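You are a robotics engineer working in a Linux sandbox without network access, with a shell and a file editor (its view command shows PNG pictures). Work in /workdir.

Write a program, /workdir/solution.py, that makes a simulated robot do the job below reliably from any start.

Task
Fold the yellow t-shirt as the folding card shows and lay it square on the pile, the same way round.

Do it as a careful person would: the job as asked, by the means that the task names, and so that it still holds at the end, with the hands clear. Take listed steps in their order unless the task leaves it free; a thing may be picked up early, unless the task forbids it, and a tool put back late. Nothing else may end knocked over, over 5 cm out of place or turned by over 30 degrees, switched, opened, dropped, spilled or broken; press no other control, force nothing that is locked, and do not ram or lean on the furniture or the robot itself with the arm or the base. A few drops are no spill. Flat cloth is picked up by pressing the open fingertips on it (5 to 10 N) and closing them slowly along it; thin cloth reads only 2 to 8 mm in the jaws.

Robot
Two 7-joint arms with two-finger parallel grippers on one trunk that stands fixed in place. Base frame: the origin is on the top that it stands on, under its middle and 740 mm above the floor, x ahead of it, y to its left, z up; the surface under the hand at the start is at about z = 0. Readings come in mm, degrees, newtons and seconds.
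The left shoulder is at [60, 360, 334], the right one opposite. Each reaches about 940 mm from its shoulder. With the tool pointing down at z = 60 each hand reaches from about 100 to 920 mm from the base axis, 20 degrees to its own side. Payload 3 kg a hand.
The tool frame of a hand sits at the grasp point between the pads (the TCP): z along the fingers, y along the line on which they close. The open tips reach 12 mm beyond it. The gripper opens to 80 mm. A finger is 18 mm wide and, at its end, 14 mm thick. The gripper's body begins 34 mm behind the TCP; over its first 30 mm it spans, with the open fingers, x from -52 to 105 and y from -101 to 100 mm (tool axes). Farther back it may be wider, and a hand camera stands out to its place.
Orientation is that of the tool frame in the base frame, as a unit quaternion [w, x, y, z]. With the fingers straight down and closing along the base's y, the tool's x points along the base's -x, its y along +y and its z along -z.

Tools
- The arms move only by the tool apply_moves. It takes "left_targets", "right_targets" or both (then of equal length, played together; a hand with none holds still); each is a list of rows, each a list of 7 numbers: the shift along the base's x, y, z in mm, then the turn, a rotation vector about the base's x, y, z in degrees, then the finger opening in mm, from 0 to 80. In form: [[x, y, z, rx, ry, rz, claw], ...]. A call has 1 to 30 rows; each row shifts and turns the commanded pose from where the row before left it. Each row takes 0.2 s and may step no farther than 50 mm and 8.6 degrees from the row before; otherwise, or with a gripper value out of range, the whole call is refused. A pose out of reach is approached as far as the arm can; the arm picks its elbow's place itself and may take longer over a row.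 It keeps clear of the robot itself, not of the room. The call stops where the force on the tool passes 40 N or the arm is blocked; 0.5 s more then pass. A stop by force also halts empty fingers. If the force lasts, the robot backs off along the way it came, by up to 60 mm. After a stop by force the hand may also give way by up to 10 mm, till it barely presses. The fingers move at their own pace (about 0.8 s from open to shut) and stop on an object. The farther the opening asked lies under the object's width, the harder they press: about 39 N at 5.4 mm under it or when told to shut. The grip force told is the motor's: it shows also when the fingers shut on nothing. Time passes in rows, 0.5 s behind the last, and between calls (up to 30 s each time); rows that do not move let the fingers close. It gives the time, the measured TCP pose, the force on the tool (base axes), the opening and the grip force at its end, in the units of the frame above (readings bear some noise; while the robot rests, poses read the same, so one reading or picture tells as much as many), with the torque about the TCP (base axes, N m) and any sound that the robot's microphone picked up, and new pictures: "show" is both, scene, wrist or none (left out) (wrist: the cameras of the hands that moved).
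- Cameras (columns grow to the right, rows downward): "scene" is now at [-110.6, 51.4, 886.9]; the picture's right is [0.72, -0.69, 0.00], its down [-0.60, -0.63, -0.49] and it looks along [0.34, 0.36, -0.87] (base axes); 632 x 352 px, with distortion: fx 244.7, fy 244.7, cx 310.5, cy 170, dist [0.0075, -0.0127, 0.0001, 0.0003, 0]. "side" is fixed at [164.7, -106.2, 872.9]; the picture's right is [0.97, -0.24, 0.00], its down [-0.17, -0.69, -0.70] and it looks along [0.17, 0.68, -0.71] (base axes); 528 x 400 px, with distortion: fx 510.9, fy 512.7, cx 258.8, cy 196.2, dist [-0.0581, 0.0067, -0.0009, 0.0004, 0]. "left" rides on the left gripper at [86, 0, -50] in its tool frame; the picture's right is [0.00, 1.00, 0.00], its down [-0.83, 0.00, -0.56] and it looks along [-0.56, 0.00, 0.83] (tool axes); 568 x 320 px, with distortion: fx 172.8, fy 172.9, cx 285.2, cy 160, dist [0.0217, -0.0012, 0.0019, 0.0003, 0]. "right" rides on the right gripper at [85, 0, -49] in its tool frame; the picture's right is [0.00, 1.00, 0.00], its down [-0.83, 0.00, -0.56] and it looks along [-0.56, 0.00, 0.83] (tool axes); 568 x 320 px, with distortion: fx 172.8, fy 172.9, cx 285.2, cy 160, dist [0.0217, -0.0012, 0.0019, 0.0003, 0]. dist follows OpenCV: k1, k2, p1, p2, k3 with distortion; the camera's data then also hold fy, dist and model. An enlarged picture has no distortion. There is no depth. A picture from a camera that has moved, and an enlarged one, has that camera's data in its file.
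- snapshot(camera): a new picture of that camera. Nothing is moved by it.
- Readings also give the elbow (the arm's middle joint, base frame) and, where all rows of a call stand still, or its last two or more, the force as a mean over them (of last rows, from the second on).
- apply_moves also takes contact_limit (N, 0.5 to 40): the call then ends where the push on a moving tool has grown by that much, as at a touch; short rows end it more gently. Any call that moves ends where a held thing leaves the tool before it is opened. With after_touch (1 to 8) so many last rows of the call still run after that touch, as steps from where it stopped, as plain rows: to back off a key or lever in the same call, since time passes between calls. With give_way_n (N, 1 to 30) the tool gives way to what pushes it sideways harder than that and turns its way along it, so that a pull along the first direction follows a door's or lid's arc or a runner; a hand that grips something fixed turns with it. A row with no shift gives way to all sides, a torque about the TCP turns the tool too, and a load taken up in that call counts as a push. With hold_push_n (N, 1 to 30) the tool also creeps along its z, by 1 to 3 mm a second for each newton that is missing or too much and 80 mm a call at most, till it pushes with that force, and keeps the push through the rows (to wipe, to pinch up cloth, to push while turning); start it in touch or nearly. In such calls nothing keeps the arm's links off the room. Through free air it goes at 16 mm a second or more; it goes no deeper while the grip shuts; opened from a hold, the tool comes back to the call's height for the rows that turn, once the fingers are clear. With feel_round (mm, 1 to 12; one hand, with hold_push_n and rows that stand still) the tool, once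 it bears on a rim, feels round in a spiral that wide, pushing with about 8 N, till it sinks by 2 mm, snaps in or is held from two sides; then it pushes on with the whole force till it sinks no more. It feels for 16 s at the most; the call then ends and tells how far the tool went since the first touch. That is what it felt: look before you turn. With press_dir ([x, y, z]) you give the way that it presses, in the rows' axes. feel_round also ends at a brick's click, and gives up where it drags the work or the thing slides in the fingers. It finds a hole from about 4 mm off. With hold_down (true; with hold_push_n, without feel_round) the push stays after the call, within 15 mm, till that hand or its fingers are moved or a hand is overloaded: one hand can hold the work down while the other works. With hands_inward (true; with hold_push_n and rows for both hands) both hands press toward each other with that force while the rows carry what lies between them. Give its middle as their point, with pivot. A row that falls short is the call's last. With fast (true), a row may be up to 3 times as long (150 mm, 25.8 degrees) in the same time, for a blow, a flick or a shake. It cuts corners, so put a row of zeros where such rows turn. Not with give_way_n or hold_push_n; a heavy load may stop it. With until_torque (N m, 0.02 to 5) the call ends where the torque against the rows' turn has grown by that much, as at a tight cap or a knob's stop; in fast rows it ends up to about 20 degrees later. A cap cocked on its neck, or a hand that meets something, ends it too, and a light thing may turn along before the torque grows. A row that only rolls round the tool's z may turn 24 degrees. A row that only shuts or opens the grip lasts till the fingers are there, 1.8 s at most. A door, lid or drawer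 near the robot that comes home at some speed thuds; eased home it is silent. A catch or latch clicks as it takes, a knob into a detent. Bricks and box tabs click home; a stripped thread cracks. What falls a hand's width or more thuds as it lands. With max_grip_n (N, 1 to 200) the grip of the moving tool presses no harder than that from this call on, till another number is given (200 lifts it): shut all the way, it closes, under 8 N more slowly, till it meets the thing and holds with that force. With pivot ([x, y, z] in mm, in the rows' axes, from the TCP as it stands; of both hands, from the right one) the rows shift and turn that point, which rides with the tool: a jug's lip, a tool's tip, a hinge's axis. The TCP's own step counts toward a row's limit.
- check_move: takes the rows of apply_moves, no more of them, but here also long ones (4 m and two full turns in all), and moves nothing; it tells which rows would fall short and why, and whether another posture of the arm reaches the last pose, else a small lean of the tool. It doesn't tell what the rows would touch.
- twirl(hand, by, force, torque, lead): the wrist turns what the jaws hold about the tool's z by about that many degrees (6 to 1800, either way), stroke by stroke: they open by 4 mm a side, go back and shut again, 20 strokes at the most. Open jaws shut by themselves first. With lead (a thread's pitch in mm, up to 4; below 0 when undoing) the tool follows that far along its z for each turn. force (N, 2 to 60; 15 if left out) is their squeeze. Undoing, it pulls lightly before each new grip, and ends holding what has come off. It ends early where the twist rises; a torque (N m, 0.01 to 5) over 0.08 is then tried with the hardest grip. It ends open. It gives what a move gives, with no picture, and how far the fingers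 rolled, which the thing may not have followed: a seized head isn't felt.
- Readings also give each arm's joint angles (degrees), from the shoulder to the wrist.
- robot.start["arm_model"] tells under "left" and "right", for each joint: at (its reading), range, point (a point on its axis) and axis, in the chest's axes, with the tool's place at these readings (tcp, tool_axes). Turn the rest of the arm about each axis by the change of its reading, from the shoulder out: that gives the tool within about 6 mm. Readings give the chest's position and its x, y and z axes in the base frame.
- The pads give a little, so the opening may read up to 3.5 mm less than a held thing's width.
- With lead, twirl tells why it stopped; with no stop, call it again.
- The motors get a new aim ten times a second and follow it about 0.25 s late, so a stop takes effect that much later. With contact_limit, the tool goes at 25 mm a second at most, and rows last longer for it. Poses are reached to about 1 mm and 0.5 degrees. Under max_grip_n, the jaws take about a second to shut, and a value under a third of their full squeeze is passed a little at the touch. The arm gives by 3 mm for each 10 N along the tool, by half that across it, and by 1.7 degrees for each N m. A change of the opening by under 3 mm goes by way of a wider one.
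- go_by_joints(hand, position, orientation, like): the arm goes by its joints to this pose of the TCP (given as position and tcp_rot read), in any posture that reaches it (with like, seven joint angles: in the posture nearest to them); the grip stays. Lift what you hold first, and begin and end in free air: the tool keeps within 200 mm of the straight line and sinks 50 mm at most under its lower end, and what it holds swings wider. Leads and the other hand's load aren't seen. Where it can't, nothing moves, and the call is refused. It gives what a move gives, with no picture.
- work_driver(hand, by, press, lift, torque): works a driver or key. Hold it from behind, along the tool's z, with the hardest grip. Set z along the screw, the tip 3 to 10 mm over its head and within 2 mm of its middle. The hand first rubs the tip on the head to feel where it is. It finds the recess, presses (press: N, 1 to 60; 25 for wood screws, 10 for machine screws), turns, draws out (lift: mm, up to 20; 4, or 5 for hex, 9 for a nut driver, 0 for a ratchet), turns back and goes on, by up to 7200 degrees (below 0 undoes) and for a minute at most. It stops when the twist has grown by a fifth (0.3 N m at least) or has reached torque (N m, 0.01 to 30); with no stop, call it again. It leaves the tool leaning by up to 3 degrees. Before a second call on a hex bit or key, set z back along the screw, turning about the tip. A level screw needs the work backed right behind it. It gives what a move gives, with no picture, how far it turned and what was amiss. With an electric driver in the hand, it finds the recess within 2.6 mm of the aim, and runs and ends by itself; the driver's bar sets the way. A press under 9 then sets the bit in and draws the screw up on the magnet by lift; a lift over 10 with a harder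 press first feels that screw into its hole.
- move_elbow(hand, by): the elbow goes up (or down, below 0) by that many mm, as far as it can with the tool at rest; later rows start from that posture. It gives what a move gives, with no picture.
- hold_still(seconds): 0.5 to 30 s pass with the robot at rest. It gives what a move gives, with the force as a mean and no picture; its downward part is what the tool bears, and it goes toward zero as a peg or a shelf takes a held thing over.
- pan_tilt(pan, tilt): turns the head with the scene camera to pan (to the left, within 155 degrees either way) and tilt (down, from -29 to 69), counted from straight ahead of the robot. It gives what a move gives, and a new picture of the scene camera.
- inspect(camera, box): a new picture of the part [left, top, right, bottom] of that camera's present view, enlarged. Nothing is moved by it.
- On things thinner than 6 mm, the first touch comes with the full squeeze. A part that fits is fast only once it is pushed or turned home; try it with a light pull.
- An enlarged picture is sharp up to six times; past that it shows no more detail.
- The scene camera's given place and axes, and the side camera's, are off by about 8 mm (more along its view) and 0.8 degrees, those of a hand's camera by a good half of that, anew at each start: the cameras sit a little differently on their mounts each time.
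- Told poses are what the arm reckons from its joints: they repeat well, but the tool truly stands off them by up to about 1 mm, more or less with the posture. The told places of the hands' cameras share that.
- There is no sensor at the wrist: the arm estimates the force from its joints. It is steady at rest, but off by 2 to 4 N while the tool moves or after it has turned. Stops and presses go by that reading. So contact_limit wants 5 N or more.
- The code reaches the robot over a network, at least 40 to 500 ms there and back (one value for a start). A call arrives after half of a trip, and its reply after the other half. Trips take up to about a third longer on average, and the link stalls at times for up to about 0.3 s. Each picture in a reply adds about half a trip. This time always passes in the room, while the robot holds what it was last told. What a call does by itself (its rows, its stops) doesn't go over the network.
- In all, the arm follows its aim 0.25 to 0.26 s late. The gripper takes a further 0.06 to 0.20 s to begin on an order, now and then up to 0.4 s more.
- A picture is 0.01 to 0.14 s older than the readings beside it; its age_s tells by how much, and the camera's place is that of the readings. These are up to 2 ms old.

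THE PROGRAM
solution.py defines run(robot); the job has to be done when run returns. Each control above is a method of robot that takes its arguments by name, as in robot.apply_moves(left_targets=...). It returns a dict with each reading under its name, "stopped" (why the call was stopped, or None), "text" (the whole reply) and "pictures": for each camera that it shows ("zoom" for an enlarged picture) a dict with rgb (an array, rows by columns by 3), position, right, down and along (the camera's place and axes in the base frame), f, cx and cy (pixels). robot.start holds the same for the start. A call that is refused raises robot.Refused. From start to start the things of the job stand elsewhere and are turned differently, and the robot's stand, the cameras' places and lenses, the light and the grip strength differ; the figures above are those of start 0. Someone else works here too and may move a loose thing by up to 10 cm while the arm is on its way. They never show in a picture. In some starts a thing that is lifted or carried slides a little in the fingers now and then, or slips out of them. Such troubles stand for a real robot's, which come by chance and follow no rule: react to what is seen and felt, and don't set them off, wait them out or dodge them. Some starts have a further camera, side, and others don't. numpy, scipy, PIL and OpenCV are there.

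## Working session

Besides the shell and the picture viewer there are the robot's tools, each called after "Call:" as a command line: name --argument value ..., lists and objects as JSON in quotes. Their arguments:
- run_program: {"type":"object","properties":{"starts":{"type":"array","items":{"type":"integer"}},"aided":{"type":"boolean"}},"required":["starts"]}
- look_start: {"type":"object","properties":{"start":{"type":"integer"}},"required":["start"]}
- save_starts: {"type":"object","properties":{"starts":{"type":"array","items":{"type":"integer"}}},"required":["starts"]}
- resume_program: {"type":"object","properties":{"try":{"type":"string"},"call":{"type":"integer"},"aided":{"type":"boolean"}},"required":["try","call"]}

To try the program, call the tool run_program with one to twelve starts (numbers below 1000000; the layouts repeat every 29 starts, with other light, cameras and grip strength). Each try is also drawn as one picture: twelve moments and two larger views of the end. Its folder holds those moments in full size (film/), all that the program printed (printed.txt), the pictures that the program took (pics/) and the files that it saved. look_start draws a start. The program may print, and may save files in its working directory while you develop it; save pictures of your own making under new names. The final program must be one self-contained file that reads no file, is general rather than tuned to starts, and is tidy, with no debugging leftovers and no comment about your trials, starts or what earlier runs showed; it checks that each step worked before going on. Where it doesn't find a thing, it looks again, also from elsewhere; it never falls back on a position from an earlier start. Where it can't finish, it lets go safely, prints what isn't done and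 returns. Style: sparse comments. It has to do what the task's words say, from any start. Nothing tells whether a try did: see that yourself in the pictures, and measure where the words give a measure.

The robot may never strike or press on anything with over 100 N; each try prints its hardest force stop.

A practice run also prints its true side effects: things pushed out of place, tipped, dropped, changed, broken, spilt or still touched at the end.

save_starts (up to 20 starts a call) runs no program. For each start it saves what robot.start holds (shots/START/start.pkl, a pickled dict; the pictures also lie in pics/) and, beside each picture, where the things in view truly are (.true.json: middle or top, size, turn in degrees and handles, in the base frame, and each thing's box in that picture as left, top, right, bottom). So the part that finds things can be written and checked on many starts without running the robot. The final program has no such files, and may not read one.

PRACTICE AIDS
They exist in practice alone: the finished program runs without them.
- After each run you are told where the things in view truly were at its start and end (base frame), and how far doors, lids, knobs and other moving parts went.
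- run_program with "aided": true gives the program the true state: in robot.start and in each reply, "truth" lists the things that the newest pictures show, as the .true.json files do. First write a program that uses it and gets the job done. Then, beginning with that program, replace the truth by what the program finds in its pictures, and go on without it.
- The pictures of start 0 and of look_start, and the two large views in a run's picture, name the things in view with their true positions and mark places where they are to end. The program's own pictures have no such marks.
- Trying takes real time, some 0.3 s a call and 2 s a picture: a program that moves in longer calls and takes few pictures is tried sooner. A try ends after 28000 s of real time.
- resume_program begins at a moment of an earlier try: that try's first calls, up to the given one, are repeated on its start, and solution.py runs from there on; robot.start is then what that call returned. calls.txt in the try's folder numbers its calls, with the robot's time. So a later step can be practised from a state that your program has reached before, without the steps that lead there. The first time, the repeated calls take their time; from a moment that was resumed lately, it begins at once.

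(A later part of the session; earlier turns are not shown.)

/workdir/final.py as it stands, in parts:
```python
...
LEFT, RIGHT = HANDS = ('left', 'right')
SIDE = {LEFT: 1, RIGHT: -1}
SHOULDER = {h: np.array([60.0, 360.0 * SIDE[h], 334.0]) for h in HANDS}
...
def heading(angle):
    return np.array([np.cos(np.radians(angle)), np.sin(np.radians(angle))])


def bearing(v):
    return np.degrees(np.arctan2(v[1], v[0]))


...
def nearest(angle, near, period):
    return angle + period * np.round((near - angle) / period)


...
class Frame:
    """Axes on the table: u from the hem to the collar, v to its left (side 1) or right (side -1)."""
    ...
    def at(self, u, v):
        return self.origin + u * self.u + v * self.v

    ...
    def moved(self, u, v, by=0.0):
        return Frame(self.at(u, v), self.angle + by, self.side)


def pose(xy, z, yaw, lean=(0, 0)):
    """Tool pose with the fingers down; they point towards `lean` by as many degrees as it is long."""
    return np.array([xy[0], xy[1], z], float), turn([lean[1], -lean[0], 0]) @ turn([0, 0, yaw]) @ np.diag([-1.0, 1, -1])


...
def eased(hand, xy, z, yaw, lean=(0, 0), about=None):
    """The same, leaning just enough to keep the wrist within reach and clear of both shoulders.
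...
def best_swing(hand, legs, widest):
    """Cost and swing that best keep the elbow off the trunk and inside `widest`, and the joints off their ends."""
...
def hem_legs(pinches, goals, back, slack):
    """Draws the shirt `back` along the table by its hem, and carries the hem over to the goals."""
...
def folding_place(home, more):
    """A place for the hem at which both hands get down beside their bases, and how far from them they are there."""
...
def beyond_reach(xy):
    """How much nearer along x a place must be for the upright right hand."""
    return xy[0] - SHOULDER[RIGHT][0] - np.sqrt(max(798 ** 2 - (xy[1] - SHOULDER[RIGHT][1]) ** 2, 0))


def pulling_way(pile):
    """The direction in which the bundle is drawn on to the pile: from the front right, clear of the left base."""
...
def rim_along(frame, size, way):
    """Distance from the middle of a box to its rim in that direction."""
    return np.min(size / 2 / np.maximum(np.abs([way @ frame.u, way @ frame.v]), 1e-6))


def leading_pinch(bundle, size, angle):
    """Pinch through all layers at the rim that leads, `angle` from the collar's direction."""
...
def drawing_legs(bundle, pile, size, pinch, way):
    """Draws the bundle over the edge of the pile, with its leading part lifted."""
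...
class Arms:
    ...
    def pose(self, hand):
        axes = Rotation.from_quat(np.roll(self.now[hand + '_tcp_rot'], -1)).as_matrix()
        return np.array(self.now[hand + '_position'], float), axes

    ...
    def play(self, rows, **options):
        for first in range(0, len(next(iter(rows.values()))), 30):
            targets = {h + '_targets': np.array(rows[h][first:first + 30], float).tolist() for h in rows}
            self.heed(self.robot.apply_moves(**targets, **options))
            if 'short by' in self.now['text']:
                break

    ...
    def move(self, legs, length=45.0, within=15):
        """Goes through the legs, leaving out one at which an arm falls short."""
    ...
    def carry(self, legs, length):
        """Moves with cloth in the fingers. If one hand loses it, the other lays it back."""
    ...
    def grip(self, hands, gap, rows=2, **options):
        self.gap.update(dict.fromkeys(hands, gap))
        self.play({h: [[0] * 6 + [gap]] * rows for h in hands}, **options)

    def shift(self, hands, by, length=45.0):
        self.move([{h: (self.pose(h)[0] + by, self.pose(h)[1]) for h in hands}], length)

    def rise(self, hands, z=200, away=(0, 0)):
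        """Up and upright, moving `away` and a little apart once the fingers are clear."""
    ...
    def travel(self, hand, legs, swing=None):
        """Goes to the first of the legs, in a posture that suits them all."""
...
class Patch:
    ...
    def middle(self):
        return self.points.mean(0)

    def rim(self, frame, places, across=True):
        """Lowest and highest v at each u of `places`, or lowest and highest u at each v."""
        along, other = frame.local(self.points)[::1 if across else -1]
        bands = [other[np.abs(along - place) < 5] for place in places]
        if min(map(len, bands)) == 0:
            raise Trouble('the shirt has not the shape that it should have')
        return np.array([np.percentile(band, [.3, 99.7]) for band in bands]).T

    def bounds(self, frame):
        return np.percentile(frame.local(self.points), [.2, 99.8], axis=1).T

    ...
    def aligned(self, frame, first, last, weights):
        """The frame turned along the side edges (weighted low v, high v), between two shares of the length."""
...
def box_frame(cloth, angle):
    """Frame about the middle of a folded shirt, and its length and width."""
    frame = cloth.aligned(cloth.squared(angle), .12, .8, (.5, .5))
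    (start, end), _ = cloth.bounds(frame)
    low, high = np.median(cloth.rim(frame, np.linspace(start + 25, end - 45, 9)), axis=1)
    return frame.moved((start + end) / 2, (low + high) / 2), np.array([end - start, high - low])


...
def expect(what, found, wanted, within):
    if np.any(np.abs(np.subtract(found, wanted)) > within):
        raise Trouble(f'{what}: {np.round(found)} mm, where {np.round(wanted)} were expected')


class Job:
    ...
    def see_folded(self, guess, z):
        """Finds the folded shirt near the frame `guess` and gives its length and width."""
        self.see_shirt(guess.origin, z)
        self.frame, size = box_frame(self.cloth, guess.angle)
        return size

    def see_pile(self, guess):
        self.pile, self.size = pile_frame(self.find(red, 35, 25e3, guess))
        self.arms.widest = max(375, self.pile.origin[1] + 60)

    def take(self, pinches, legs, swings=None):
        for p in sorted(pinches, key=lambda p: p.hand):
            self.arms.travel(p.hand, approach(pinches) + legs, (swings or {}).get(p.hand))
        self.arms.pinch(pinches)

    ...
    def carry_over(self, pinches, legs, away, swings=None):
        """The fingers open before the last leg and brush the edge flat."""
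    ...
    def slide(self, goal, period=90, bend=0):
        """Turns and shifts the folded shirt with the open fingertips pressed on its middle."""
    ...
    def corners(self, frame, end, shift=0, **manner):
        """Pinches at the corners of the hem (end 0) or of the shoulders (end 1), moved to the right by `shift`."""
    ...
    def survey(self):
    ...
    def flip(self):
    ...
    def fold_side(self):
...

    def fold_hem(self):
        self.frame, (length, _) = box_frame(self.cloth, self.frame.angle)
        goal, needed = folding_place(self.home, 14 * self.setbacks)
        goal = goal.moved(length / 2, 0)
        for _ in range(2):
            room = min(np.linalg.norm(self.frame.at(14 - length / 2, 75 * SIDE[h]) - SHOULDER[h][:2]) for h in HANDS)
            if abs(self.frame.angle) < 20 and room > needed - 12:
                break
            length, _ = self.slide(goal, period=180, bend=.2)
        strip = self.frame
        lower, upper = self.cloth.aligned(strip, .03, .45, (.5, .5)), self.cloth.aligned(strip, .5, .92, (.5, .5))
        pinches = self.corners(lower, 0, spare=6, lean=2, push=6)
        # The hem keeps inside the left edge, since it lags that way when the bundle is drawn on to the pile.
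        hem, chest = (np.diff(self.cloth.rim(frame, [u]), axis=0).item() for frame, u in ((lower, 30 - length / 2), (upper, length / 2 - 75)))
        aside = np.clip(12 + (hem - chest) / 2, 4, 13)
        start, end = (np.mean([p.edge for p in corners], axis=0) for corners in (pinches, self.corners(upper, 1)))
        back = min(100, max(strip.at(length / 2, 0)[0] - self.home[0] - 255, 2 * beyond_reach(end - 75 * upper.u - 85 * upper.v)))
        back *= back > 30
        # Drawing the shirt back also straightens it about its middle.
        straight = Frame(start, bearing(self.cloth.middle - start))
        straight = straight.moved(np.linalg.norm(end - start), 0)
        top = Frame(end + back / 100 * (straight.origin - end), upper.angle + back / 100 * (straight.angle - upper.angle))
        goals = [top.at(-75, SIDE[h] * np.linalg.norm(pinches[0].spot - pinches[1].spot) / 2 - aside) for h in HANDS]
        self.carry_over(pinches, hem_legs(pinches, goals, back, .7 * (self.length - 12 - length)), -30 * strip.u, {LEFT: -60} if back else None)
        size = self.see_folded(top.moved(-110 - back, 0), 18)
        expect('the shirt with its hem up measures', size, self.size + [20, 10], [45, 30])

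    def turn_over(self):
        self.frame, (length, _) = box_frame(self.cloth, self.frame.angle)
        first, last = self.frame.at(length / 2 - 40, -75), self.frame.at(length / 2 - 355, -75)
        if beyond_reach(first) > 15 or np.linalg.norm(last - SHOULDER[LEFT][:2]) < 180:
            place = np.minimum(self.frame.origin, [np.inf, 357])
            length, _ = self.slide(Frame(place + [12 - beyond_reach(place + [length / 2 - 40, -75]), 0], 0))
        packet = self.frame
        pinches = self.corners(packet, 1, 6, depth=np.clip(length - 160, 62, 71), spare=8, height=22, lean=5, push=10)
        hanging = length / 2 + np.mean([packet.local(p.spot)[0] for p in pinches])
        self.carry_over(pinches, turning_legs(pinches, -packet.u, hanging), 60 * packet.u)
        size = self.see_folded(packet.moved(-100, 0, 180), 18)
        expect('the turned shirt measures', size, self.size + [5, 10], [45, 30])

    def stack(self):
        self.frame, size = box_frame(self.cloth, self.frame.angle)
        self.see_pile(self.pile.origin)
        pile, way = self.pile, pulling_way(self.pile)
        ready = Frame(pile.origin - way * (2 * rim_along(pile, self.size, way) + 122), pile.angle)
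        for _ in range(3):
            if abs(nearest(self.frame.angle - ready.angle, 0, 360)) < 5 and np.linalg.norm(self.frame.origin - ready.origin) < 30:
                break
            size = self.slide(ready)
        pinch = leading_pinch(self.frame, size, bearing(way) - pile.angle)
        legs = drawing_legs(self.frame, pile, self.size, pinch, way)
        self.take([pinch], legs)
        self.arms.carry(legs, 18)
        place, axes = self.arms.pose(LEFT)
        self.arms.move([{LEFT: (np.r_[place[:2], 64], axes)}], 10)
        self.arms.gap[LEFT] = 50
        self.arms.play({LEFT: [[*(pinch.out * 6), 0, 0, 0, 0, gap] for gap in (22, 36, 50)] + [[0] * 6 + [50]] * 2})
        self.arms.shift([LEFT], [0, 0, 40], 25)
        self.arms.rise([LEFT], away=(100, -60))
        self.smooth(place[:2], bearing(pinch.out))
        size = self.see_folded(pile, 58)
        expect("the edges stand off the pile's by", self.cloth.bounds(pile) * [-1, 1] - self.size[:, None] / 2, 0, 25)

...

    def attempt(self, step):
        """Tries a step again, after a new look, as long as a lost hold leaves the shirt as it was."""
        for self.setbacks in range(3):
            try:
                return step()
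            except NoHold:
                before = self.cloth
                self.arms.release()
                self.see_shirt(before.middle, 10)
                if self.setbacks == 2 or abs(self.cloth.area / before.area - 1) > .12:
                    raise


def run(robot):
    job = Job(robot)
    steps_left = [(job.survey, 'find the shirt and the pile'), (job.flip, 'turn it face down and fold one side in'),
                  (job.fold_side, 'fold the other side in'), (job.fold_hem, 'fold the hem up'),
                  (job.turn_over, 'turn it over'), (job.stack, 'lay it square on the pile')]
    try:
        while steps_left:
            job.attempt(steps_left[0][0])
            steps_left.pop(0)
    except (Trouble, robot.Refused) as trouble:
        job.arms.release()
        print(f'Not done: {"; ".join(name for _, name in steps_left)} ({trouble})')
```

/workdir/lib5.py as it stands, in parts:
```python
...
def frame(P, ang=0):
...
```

```bash
cd /workdir && cp final.py final_pre.py && python - <<'EOF'
s=open('final.py').read()
a=s.index("    def fold_hem(self):")
b=s.index("    def turn_over(self):")
new='''    def place_strip(self):
        """Slides the narrow shirt to where both hands reach its hem, and gives its length."""
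        self.frame, (length, _) = box_frame(self.cloth, self.frame.angle)
        goal, needed = folding_place(self.home, 14 * self.setbacks)
        goal = goal.moved(length / 2, 0)
        for _ in range(2):
            room = min(np.linalg.norm(self.frame.at(14 - length / 2, 75 * SIDE[h]) - SHOULDER[h][:2]) for h in HANDS)
            if abs(self.frame.angle) < 20 and room > needed - 12:
                break
            length, _ = self.slide(goal, period=180, bend=.2)
        return length

    def fold_hem(self):
        length = self.place_strip()
        strip = self.frame
        lower, upper = self.cloth.aligned(strip, .03, .45, (.5, .5)), self.cloth.aligned(strip, .5, .92, (.5, .5))
        pinches = self.corners(lower, 0, spare=6, lean=2, push=6)
        start, end = (np.mean([p.edge for p in corners], axis=0) for corners in (pinches, self.corners(upper, 1)))

        # A collar beyond reach is drawn back first, which also straightens the shirt about its middle.
        back = max(strip.at(length / 2, 0)[0] - self.home[0] - 255, 2 * beyond_reach(end - 75 * (upper.u + upper.v)
                                                                                      - 10 * upper.v))
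        back = min(back, 100) * (back > 30)
        straight = Frame(start, bearing(self.cloth.middle - start)).moved(np.linalg.norm(end - start), 0)
        share = back / 100
        top = Frame(end + share * (straight.origin - end), upper.angle + share * (straight.angle - upper.angle))

        # The hem keeps inside the left edge, since it lags that way when the bundle is drawn on to the pile.
        hem, chest = np.ptp(self.cloth.rim(lower, [30 - length / 2])), np.ptp(self.cloth.rim(upper, [length / 2 - 75]))
        aside, apart = np.clip(12 + (hem - chest) / 2, 4, 13), np.linalg.norm(pinches[0].spot - pinches[1].spot)
        goals = [top.at(-75, SIDE[h] * apart / 2 - aside) for h in HANDS]
        legs = hem_legs(pinches, goals, back, .7 * (self.length - 12 - length))
        self.carry_over(pinches, legs, -30 * strip.u, {LEFT: -60} if back else None)
        size = self.see_folded(top.moved(-110 - back, 0), 18)
        expect('the shirt with its hem up measures', size, self.size + [20, 10], [45, 30])

'''
new=new.replace('''        back = max(strip.at(length / 2, 0)[0] - self.home[0] - 255, 2 * beyond_reach(end - 75 * (upper.u + upper.v)
                                                                                      - 10 * upper.v))
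''','''        excess = beyond_reach(end - 75 * upper.u - 85 * upper.v)
        back = max(strip.at(length / 2, 0)[0] - self.home[0] - 255, 2 * excess)
''')
s=s[:a]+new+s[b:]
a=s.index("    def stack(self):")
b=s.index("    def attempt(self, step):")
new='''    def line_up(self, way):
        """Slides the bundle till it lies beside the pile, the same way round, and gives its size."""
        self.frame, size = box_frame(self.cloth, self.frame.angle)
        ready = Frame(self.pile.origin - way * (2 * rim_along(self.pile, self.size, way) + 122), self.pile.angle)
        for _ in range(3):
            askew = abs(nearest(self.frame.angle - ready.angle, 0, 360))
            if askew < 5 and np.linalg.norm(self.frame.origin - ready.origin) < 30:
                break
            size = self.slide(ready)
        return size

    def stack(self):
        self.see_pile(self.pile.origin)
        pile, way = self.pile, pulling_way(self.pile)
        size = self.line_up(way)
        pinch = leading_pinch(self.frame, size, bearing(way) - pile.angle)
        legs = drawing_legs(self.frame, pile, self.size, pinch, way)
        self.take([pinch], legs)
        self.arms.carry(legs, 18)
        place, axes = self.arms.pose(LEFT)
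        self.arms.move([{LEFT: (np.r_[place[:2], 64], axes)}], 10)
        self.arms.gap[LEFT] = 50
        self.arms.play({LEFT: [[*(pinch.out * 6), 0, 0, 0, 0, gap] for gap in (22, 36, 50)] + [[0] * 6 + [50]] * 2})
        self.arms.shift([LEFT], [0, 0, 40], 25)
        self.arms.rise([LEFT], away=(100, -60))
        self.smooth(place[:2], bearing(pinch.out))
        self.see_folded(pile, 58)
        expect("the edges stand off the pile's by", self.cloth.bounds(pile) * [-1, 1] - self.size[:, None] / 2, 0, 25)

    def smooth(self, xy, angle):
        """Presses the fingertips on the top of the pile and spreads them across `angle`."""
        plans = [[{LEFT: eased(LEFT, xy + [50, -40], 200, yaw)}, {LEFT: eased(LEFT, xy, 115, yaw)},
                  {LEFT: eased(LEFT, xy, 63, yaw, about=heading(angle + 90))}] for yaw in (angle, angle + 180)]
        legs = min(plans, key=lambda plan: best_swing(LEFT, plan, self.arms.widest)[0])
        self.arms.travel(LEFT, legs)
        self.arms.grip([LEFT], 30)
        self.arms.move(legs[1:], 20)
        self.arms.gap[LEFT] = 80
        self.arms.play({LEFT: [[0] * 6 + [gap] for gap in (40, 50, 60, 70, 80)]})
        self.arms.move(legs[1::-1])

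'''
s=s[:a]+new+s[b:]
s=s.replace("    except (Trouble, robot.Refused) as trouble:\n","    except Exception as trouble:\n")
open('final.py','w').write(s)
EOF
awk 'length>120 {print FILENAME": "FNR}' final.py; python -m py_compile final.py && echo ok; python -m pyflakes final.py 2>&1 | head; cat mock.py | head -150; ls
```

```text
ok
python3.13: No module named pyflakes
import pickle
exec(open('off.py').read())
for f in 'b_plan c_arms d_see e_job dev'.split(): exec(open(f'src/{f}.py').read())
note = lambda *a: None
mount_error = lambda p: np.zeros(6)
_patch = patch
def patch(p, *a): return _patch(p, *a) if p else J[0].truth
J = []
def poly(f, P):
    P = np.array([f.at(*p) for p in P]); m = np.zeros((600, 1100), np.uint8)
    cv2.fillPoly(m, [np.round(np.stack([P[:, 1] + 600, P[:, 0]], 1) / 1.5).astype(np.int32)], 1); i, j = np.nonzero(m)
    return Patch(np.stack([i * 1.5, j * 1.5 - 600], 1), 1.5)
HALF = [(0, 166), (266, 166), (258, 204), (346, 252), (411, 140), (440, 66), (452, 55), (435, 0)]
FOLD = [(-110, -91), (-110, 91), (85, 91), (110, 55), (95, 0), (110, -55), (85, -91)]
class Mock:
    class Refused(Exception): pass
    def __init__(s, n):
        s.W = layout(n); s.start = pickle.load(open(f'shots/{n}/start.pkl', 'rb')); s.q = {h: np.array(s.start[h + '_joint angles']) for h in HANDS}
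        s.M = {}; s.stage = 'survey'; s.lean = {}
    def check(s, hands, kind):
        Sp = {h: spheres(h, s.q[h]) for h in HANDS}; M = {'arms': (dist(*Sp.values()) - 22, 0)}
        for h in hands:
            M.update(single(s.W, h, [s.q[h]], 0))
        for k, (v, _) in M.items():
            if v < s.M.setdefault(s.stage, {}).get(k + kind, 1e9): s.M[s.stage][k + kind] = v
    def reply(s):
        r = dict(stopped=None, text='', left_elbow=[0,0,0], left_contact_force=[0,0,0], right_contact_force=[0,0,0])
        for h in HANDS:
            p, R, _, _ = chain(h, s.q[h]); r.update({h + '_position': p.tolist(), h + '_tcp_rot': np.roll(Rotation.from_matrix(R).as_quat(), 1), h + '_finger_gap': 4., h + '_joint angles': s.q[h]})
        return r
    def apply_moves(s, **k):
        T = {h: k[h + '_targets'] for h in HANDS if h + '_targets' in k}; G = {h: chain(h, s.q[h])[:2] for h in T}
        for i in range(len(next(iter(T.values())))):
            for h in T:
                r = np.array(T[h][i]); assert np.linalg.norm(r[:3]) <= 50 and np.linalg.norm(r[3:6]) <= 8.6 and 0 <= r[6] <= 80, r
                G[h] = G[h][0] + r[:3], turn(r[3:6]) @ G[h][1]; s.q[h] = follow(h, s.q[h], G[h], 3)
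                e = np.linalg.norm(chain(h, s.q[h])[0] - G[h][0])
                if e > 4: s.M.setdefault(s.stage, {})[h[0] + 'reach'] = -e
                if G[h][0][2] < 25: s.lean[s.stage + h[0]] = max(s.lean.get(s.stage + h[0], 0), round(np.degrees(np.arccos(min(1, -G[h][1][2, 2])))))
            s.check(T, '')
        return s.reply()
    def go_by_joints(s, hand, position, orientation, like):
        q0 = s.q[hand]
        for t in np.linspace(0, 1, 12): s.q[hand] = q0 + (np.array(like) - q0) * t; s.check([hand], 'J')
        e = np.linalg.norm(chain(hand, s.q[hand])[0] - position)
        if e > 3: s.M.setdefault(s.stage, {})[hand[0] + 'ik'] = -e
        return s.reply()
    def inspect(s, **k): return dict(pictures=dict(zoom=None))
Arms.press = lambda s, *p: None
BACK = [0]; _hl = hem_legs; expect = lambda *a: None
def hem_legs(p, g, b, k): BACK[0] = b; return _hl(p, g, b, k)
STRIP = [(-217, -92), (-217, 92), (195, 92), (217, 55), (205, 0), (217, -55), (195, -92)]
class Dry(Job):
    def smooth(s, *a): s.robot.stage = 'smooth'; super().smooth(*a)
    def find(s, colour, z, area, guess):
        s.picture = s.arms.look(guess); W = s.robot.W
        return poly(W['pile'], FOLD) if colour is red else s.truth
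    def survey(s):
        J[:] = [s]
        s.truth = poly(s.robot.W['shirt'], HALF + [(u, -v) for u, v in HALF[::-1]]); super().survey()
    def flip(s):
        s.robot.stage = 'flip'; s.f = f = flipping_lane(spread_frame(s.cloth)); s.f = f = f.moved(0, -105, 1 * f.side)
        s.truth = poly(f, [(0, 0), (0, 268), (266, 259), (258, 296), (335, 339), (411, 232), (452, 147), (435, 92), (452, 37), (430, 0)]); super().flip()
    def fold_side(s):
        s.robot.stage = 'side'; s.shape = STRIP; s.f = s.f.moved(217, 92)
        s.truth = poly(s.f, s.shape); super().fold_side()
    def slide(s, b, *f, **o):
        st = s.robot.stage; s.robot.stage += 'S'; s.f = b.moved(0, 0, 3 * (st == 'hem' and s.frame.angle > 45)); s.truth = poly(s.f, s.shape); r = super().slide(b, *f, **o); s.robot.stage = st
        P = s.truth.points[::20]; m = room(s.robot.W, np.c_[P, np.zeros((len(P), 2))])
        for k, v in m.items(): s.robot.M[st + 'S']['cloth' + k] = v
        return r
    def take(s, pinches, legs, *a):
        super().take(pinches, legs, *a)
        if s.robot.stage == 'hem': s.f = s.f.moved(100 - BACK[0], 0); s.shape = FOLD; s.truth = poly(s.f, FOLD)
        if s.robot.stage == 'turn': s.shape = FOLD; s.truth = poly(s.f.moved(-100, 0, 180), FOLD)
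        if s.robot.stage == 'stack': s.truth = poly(s.robot.W['pile'], FOLD); s.alpha = bearing(pulling_way(s.pile)) - s.pile.angle
    def fold_hem(s): s.robot.stage = 'hem'; super().fold_hem()
    def turn_over(s): s.robot.stage = 'turn'; super().turn_over()
    def stack(s): s.robot.stage = 'stack'; super().stack()
if __name__ == '__main__':
    for n in map(int, sys.argv[1:]):
        r = Mock(n); j = Dry(r); j.survey(); j.flip(); j.fold_side(); j.fold_hem(); j.turn_over(); j.stack()
        print(n, r.W['o'], 'a', round(j.alpha), 'back', round(BACK[0]), {k: v for k, v in r.lean.items() if v > 5}, ' | '.join(st + ' ' + ' '.join(f'{k}={v:.0f}' for k, v in M.items() if v < 14) for st, M in r.M.items() if min(M.values()) < 14))
__pycache__
al.py
al2.py
b1.py
co.py
dv.py
e1.py
e10.py
e11.py
e12.py
e13.py
e14.py
e15.py
e16.py
e17.py
e18.py
e19.py
e2.py
e20.py
e21.py
e3.py
e4.py
e5.py
e6.py
e7.py
e8.py
e9.py
ed.py
fin.py
final.py
final_auto.py
final_pre.py
h1.py
h2.py
h3.py
h4.py
ids.py
j1.py
k1.py
k2.py
kin.py
l2.sh
l3.sh
lay.py
lg.sh
lib0.py
lib1.py
lib2.py
lib3.py
lib4.py
lib5.py
lid.py
lv.sh
m2.py
m3.py
m4.py
m5.py
m6.py
m7.py
m8.py
m9.py
mk.sh
mkids.py
mock.py
o1.py
o2.py
o3.py
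o4.py
off.py
p1.py
p2.py
pics
pv.py
q.sh
r1.py
rb.py
rs.py
runs
sh.py
shots
solution.py
src
src_037
src_044
src_052
src_058
src_061
src_071
src_077
src_077b
src_080
st.py
start0
summ.py
t1.py
t2.py
t3.py
t4.py
v1.py
v6.py
v7.py
v8.sh
va.py
ve.py
vq.py
vs.py
vv.py
vz.py
w1.py
wb.py
wb2.py
x1.py
x2.py
x3.py
x4.py
```

```bash
cd /workdir && cat off.py | head -40; cat > eq.py <<'EOF'
import sys, pickle, numpy as np
src = open('mock.py').read()
body = src[src.index('note = lambda'):src.index("if __name__")]
def runit(f, n):
    g = {'__name__': 'm', 'pickle': pickle}
    exec(open('off.py').read(), g)
    keep = {k: g[k] for k in ('room',) if k in g}
    exec(open(f).read(), g)
    exec(body, g)
    calls = []
    M = g['Mock']
    for name in ('apply_moves', 'go_by_joints'):
        def wrap(fn, name=name):
            def w(s, **k):
                calls.append((name, k)); return fn(s, **k)
            return w
        setattr(M, name, wrap(getattr(M, name)))
    r = M(n); j = g['Dry'](r); j.survey(); j.flip(); j.fold_side(); j.fold_hem(); j.turn_over(); j.stack()
    return calls
for n in map(int, sys.argv[1:]):
    a, b = runit('final_auto.py', n), runit('final.py', n)
    worst = 0; bad = len(a) != len(b)
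    for i, ((na, ka), (nb, kb)) in enumerate(zip(a, b)):
        if na != nb or set(ka) != set(kb): bad = (i, na, nb); break
        for k in ka:
            if isinstance(ka[k], str): continue
            x, y = np.array(ka[k], float), np.array(kb[k], float)
            if x.shape != y.shape: bad = (i, k, x.shape, y.shape); break
            worst = max(worst, np.abs(x - y).max())
        if bad: break
    print(n, len(a), len(b), bad, round(worst, 4), flush=True)
EOF
ls shots | tr '\n' ' '; nproc; (for g in "0 1 2" "7 5 9" "12 13 16" "20 23 28"; do timeout 550 python eq.py $g & done; wait)
```

```text
import sys, json, glob
exec(open('src/a_geom.py').read())
np.set_printoptions(precision=0, suppress=True, linewidth=200)
def spheres(h, q):
    p, R, P, A = chain(h, q); L = []
    seg = lambda a, b, r, n: [L.append([*(a + (b - a) * t), r]) for t in np.linspace(0, 1, n)]
    seg(P[0], P[2] - unit(P[2] - P[0]) * 80, 68, 4); seg(P[3], P[3], 72, 1)
    k = P[4] - A[4] * np.sign(A[4] @ (P[4] - P[3])) * 270
    seg(k, P[4], 62, 5); z = R[:, 2]
    seg(P[6] - 120 * z, P[6] - 30 * z, 52, 3)
    seg(p - 64 * z - 72 * R[:, 1], p - 64 * z + 72 * R[:, 1], 30, 5); seg(p - 62 * z + 78 * R[:, 0], p - 62 * z + 30 * R[:, 0], 27, 2)
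    return np.array(L)
BASES = {h: np.array([[*SHOULDER[h][:2], z, r] for z, r in ((0, 85), (50, 80), (100, 76), (150, 72), (200, 70), (250, 80), (300, 90))]) for h in HANDS}
POLE = np.array([[-45, 0, 0, 160], [-45, 0, 100, 130], [-45, 0, 200, 90]] + [[-100, 0, z, 45] for z in range(250, 900, 50)])
def dist(A, B): return (np.linalg.norm(A[:, None, :3] - B[None, :, :3], axis=2) - A[:, None, 3] - B[None, :, 3]).min()
def tent(Sp, c, yaw, L, W, Hh):
    f = Frame(c, yaw); u, v = f.local(Sp[:, :2]); n = unit(np.array([Hh, W / 2]))
    a = np.abs(u) - L / 2; b = np.maximum((np.abs(v) - W / 2) * n[0] + Sp[:, 2] * n[1], Sp[:, 2] - Hh)
    return (np.where((a > 0) & (b > 0), np.hypot(a, b), np.maximum(a, b)) - Sp[:, 3]).min()
def cuboid(Sp, c, yaw, L, W, Hh):
    u, v = Frame(c, yaw).local(Sp[:, :2]); d = np.stack([np.abs(u) - L / 2, np.abs(v) - W / 2, Sp[:, 2] - Hh], 1)
    return (np.linalg.norm(np.maximum(d, 0), axis=1) + np.minimum(d.max(1), 0) - Sp[:, 3]).min()
def layout(s):
    th = {}
    for f in glob.glob(f'shots/{s}/pics/*.true.json'):
        for t in json.load(open(f))['things']: th[t['name']] = t
    k = np.array(th['yellow t-shirt']['own_corners'])[:, :2]; fan = np.array(th['exhaust fan']['centre'][:2]); o = fan + [-350, 410]
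    W = dict(o=o, shirt=Frame((k[0] + k[1]) / 2, bearing(k[0] - k[1]) - 90))
    c = th.get('folding card'); W['card'] = (c['centre'][:2], c['yaw']) if c else (o + [650, 420], -90)
    p = th.get('folded red t-shirt'); W['pile'] = Frame(p['centre'][:2], p['yaw'] + 90) if p else Frame(*{0: ((272, 780), 0), 7: ((262, 836), 0), 5: ((328, 364), 0), 24: ((315, 370), 0), 17: ((275, 230), 0), 26: ((275, 245), 0)}[s])
    return W
def room(W, Sp):
    o = W['o']
    return dict(fan=cuboid(Sp, o + [350, -410], 0, 210, 210, 85), leaf=tent(Sp, o + [689, -500], 90, 420, 193, 265), card=tent(Sp, *W['card'], 320, 163, 213),
                pile=cuboid(Sp, W['pile'].origin, W['pile'].angle, 229, 189, 42), front=o[0] + 790 - (Sp[:, 0] + Sp[:, 3]).max(), wall=o[1] + 595 - (Sp[:, 1] + Sp[:, 3]).max())
def trace0(h, legs, swing, q=None):
    now = legs[0][h]
    if q is None: q = posture(h, now, swing)
    Q = [q]; err = 0
    for r in steps(legs[0], legs[1:], 45, 15)[h]:
0 1 10 11 12 128 13 14 15 157 16 17 18 186 19 2 20 21 215 22 23 24 244 25 26 27 273 28 3 302 331 4 41 5 6 7 70 8 9 99 2
12 73 73 False 0
20 78 78 False 0
0 87 87 False 0
7 92 92 False 0
13 73 73 False 0
23 73 73 False 0
1 79 79 False 0
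5 73 73 False 0
28 78 78 False 0
16 73 73 False 0
9 79 79 False 0
2 73 73 False 0
```

```bash
cd /workdir && cp final.py solution.py
```

```text
(no output)
```

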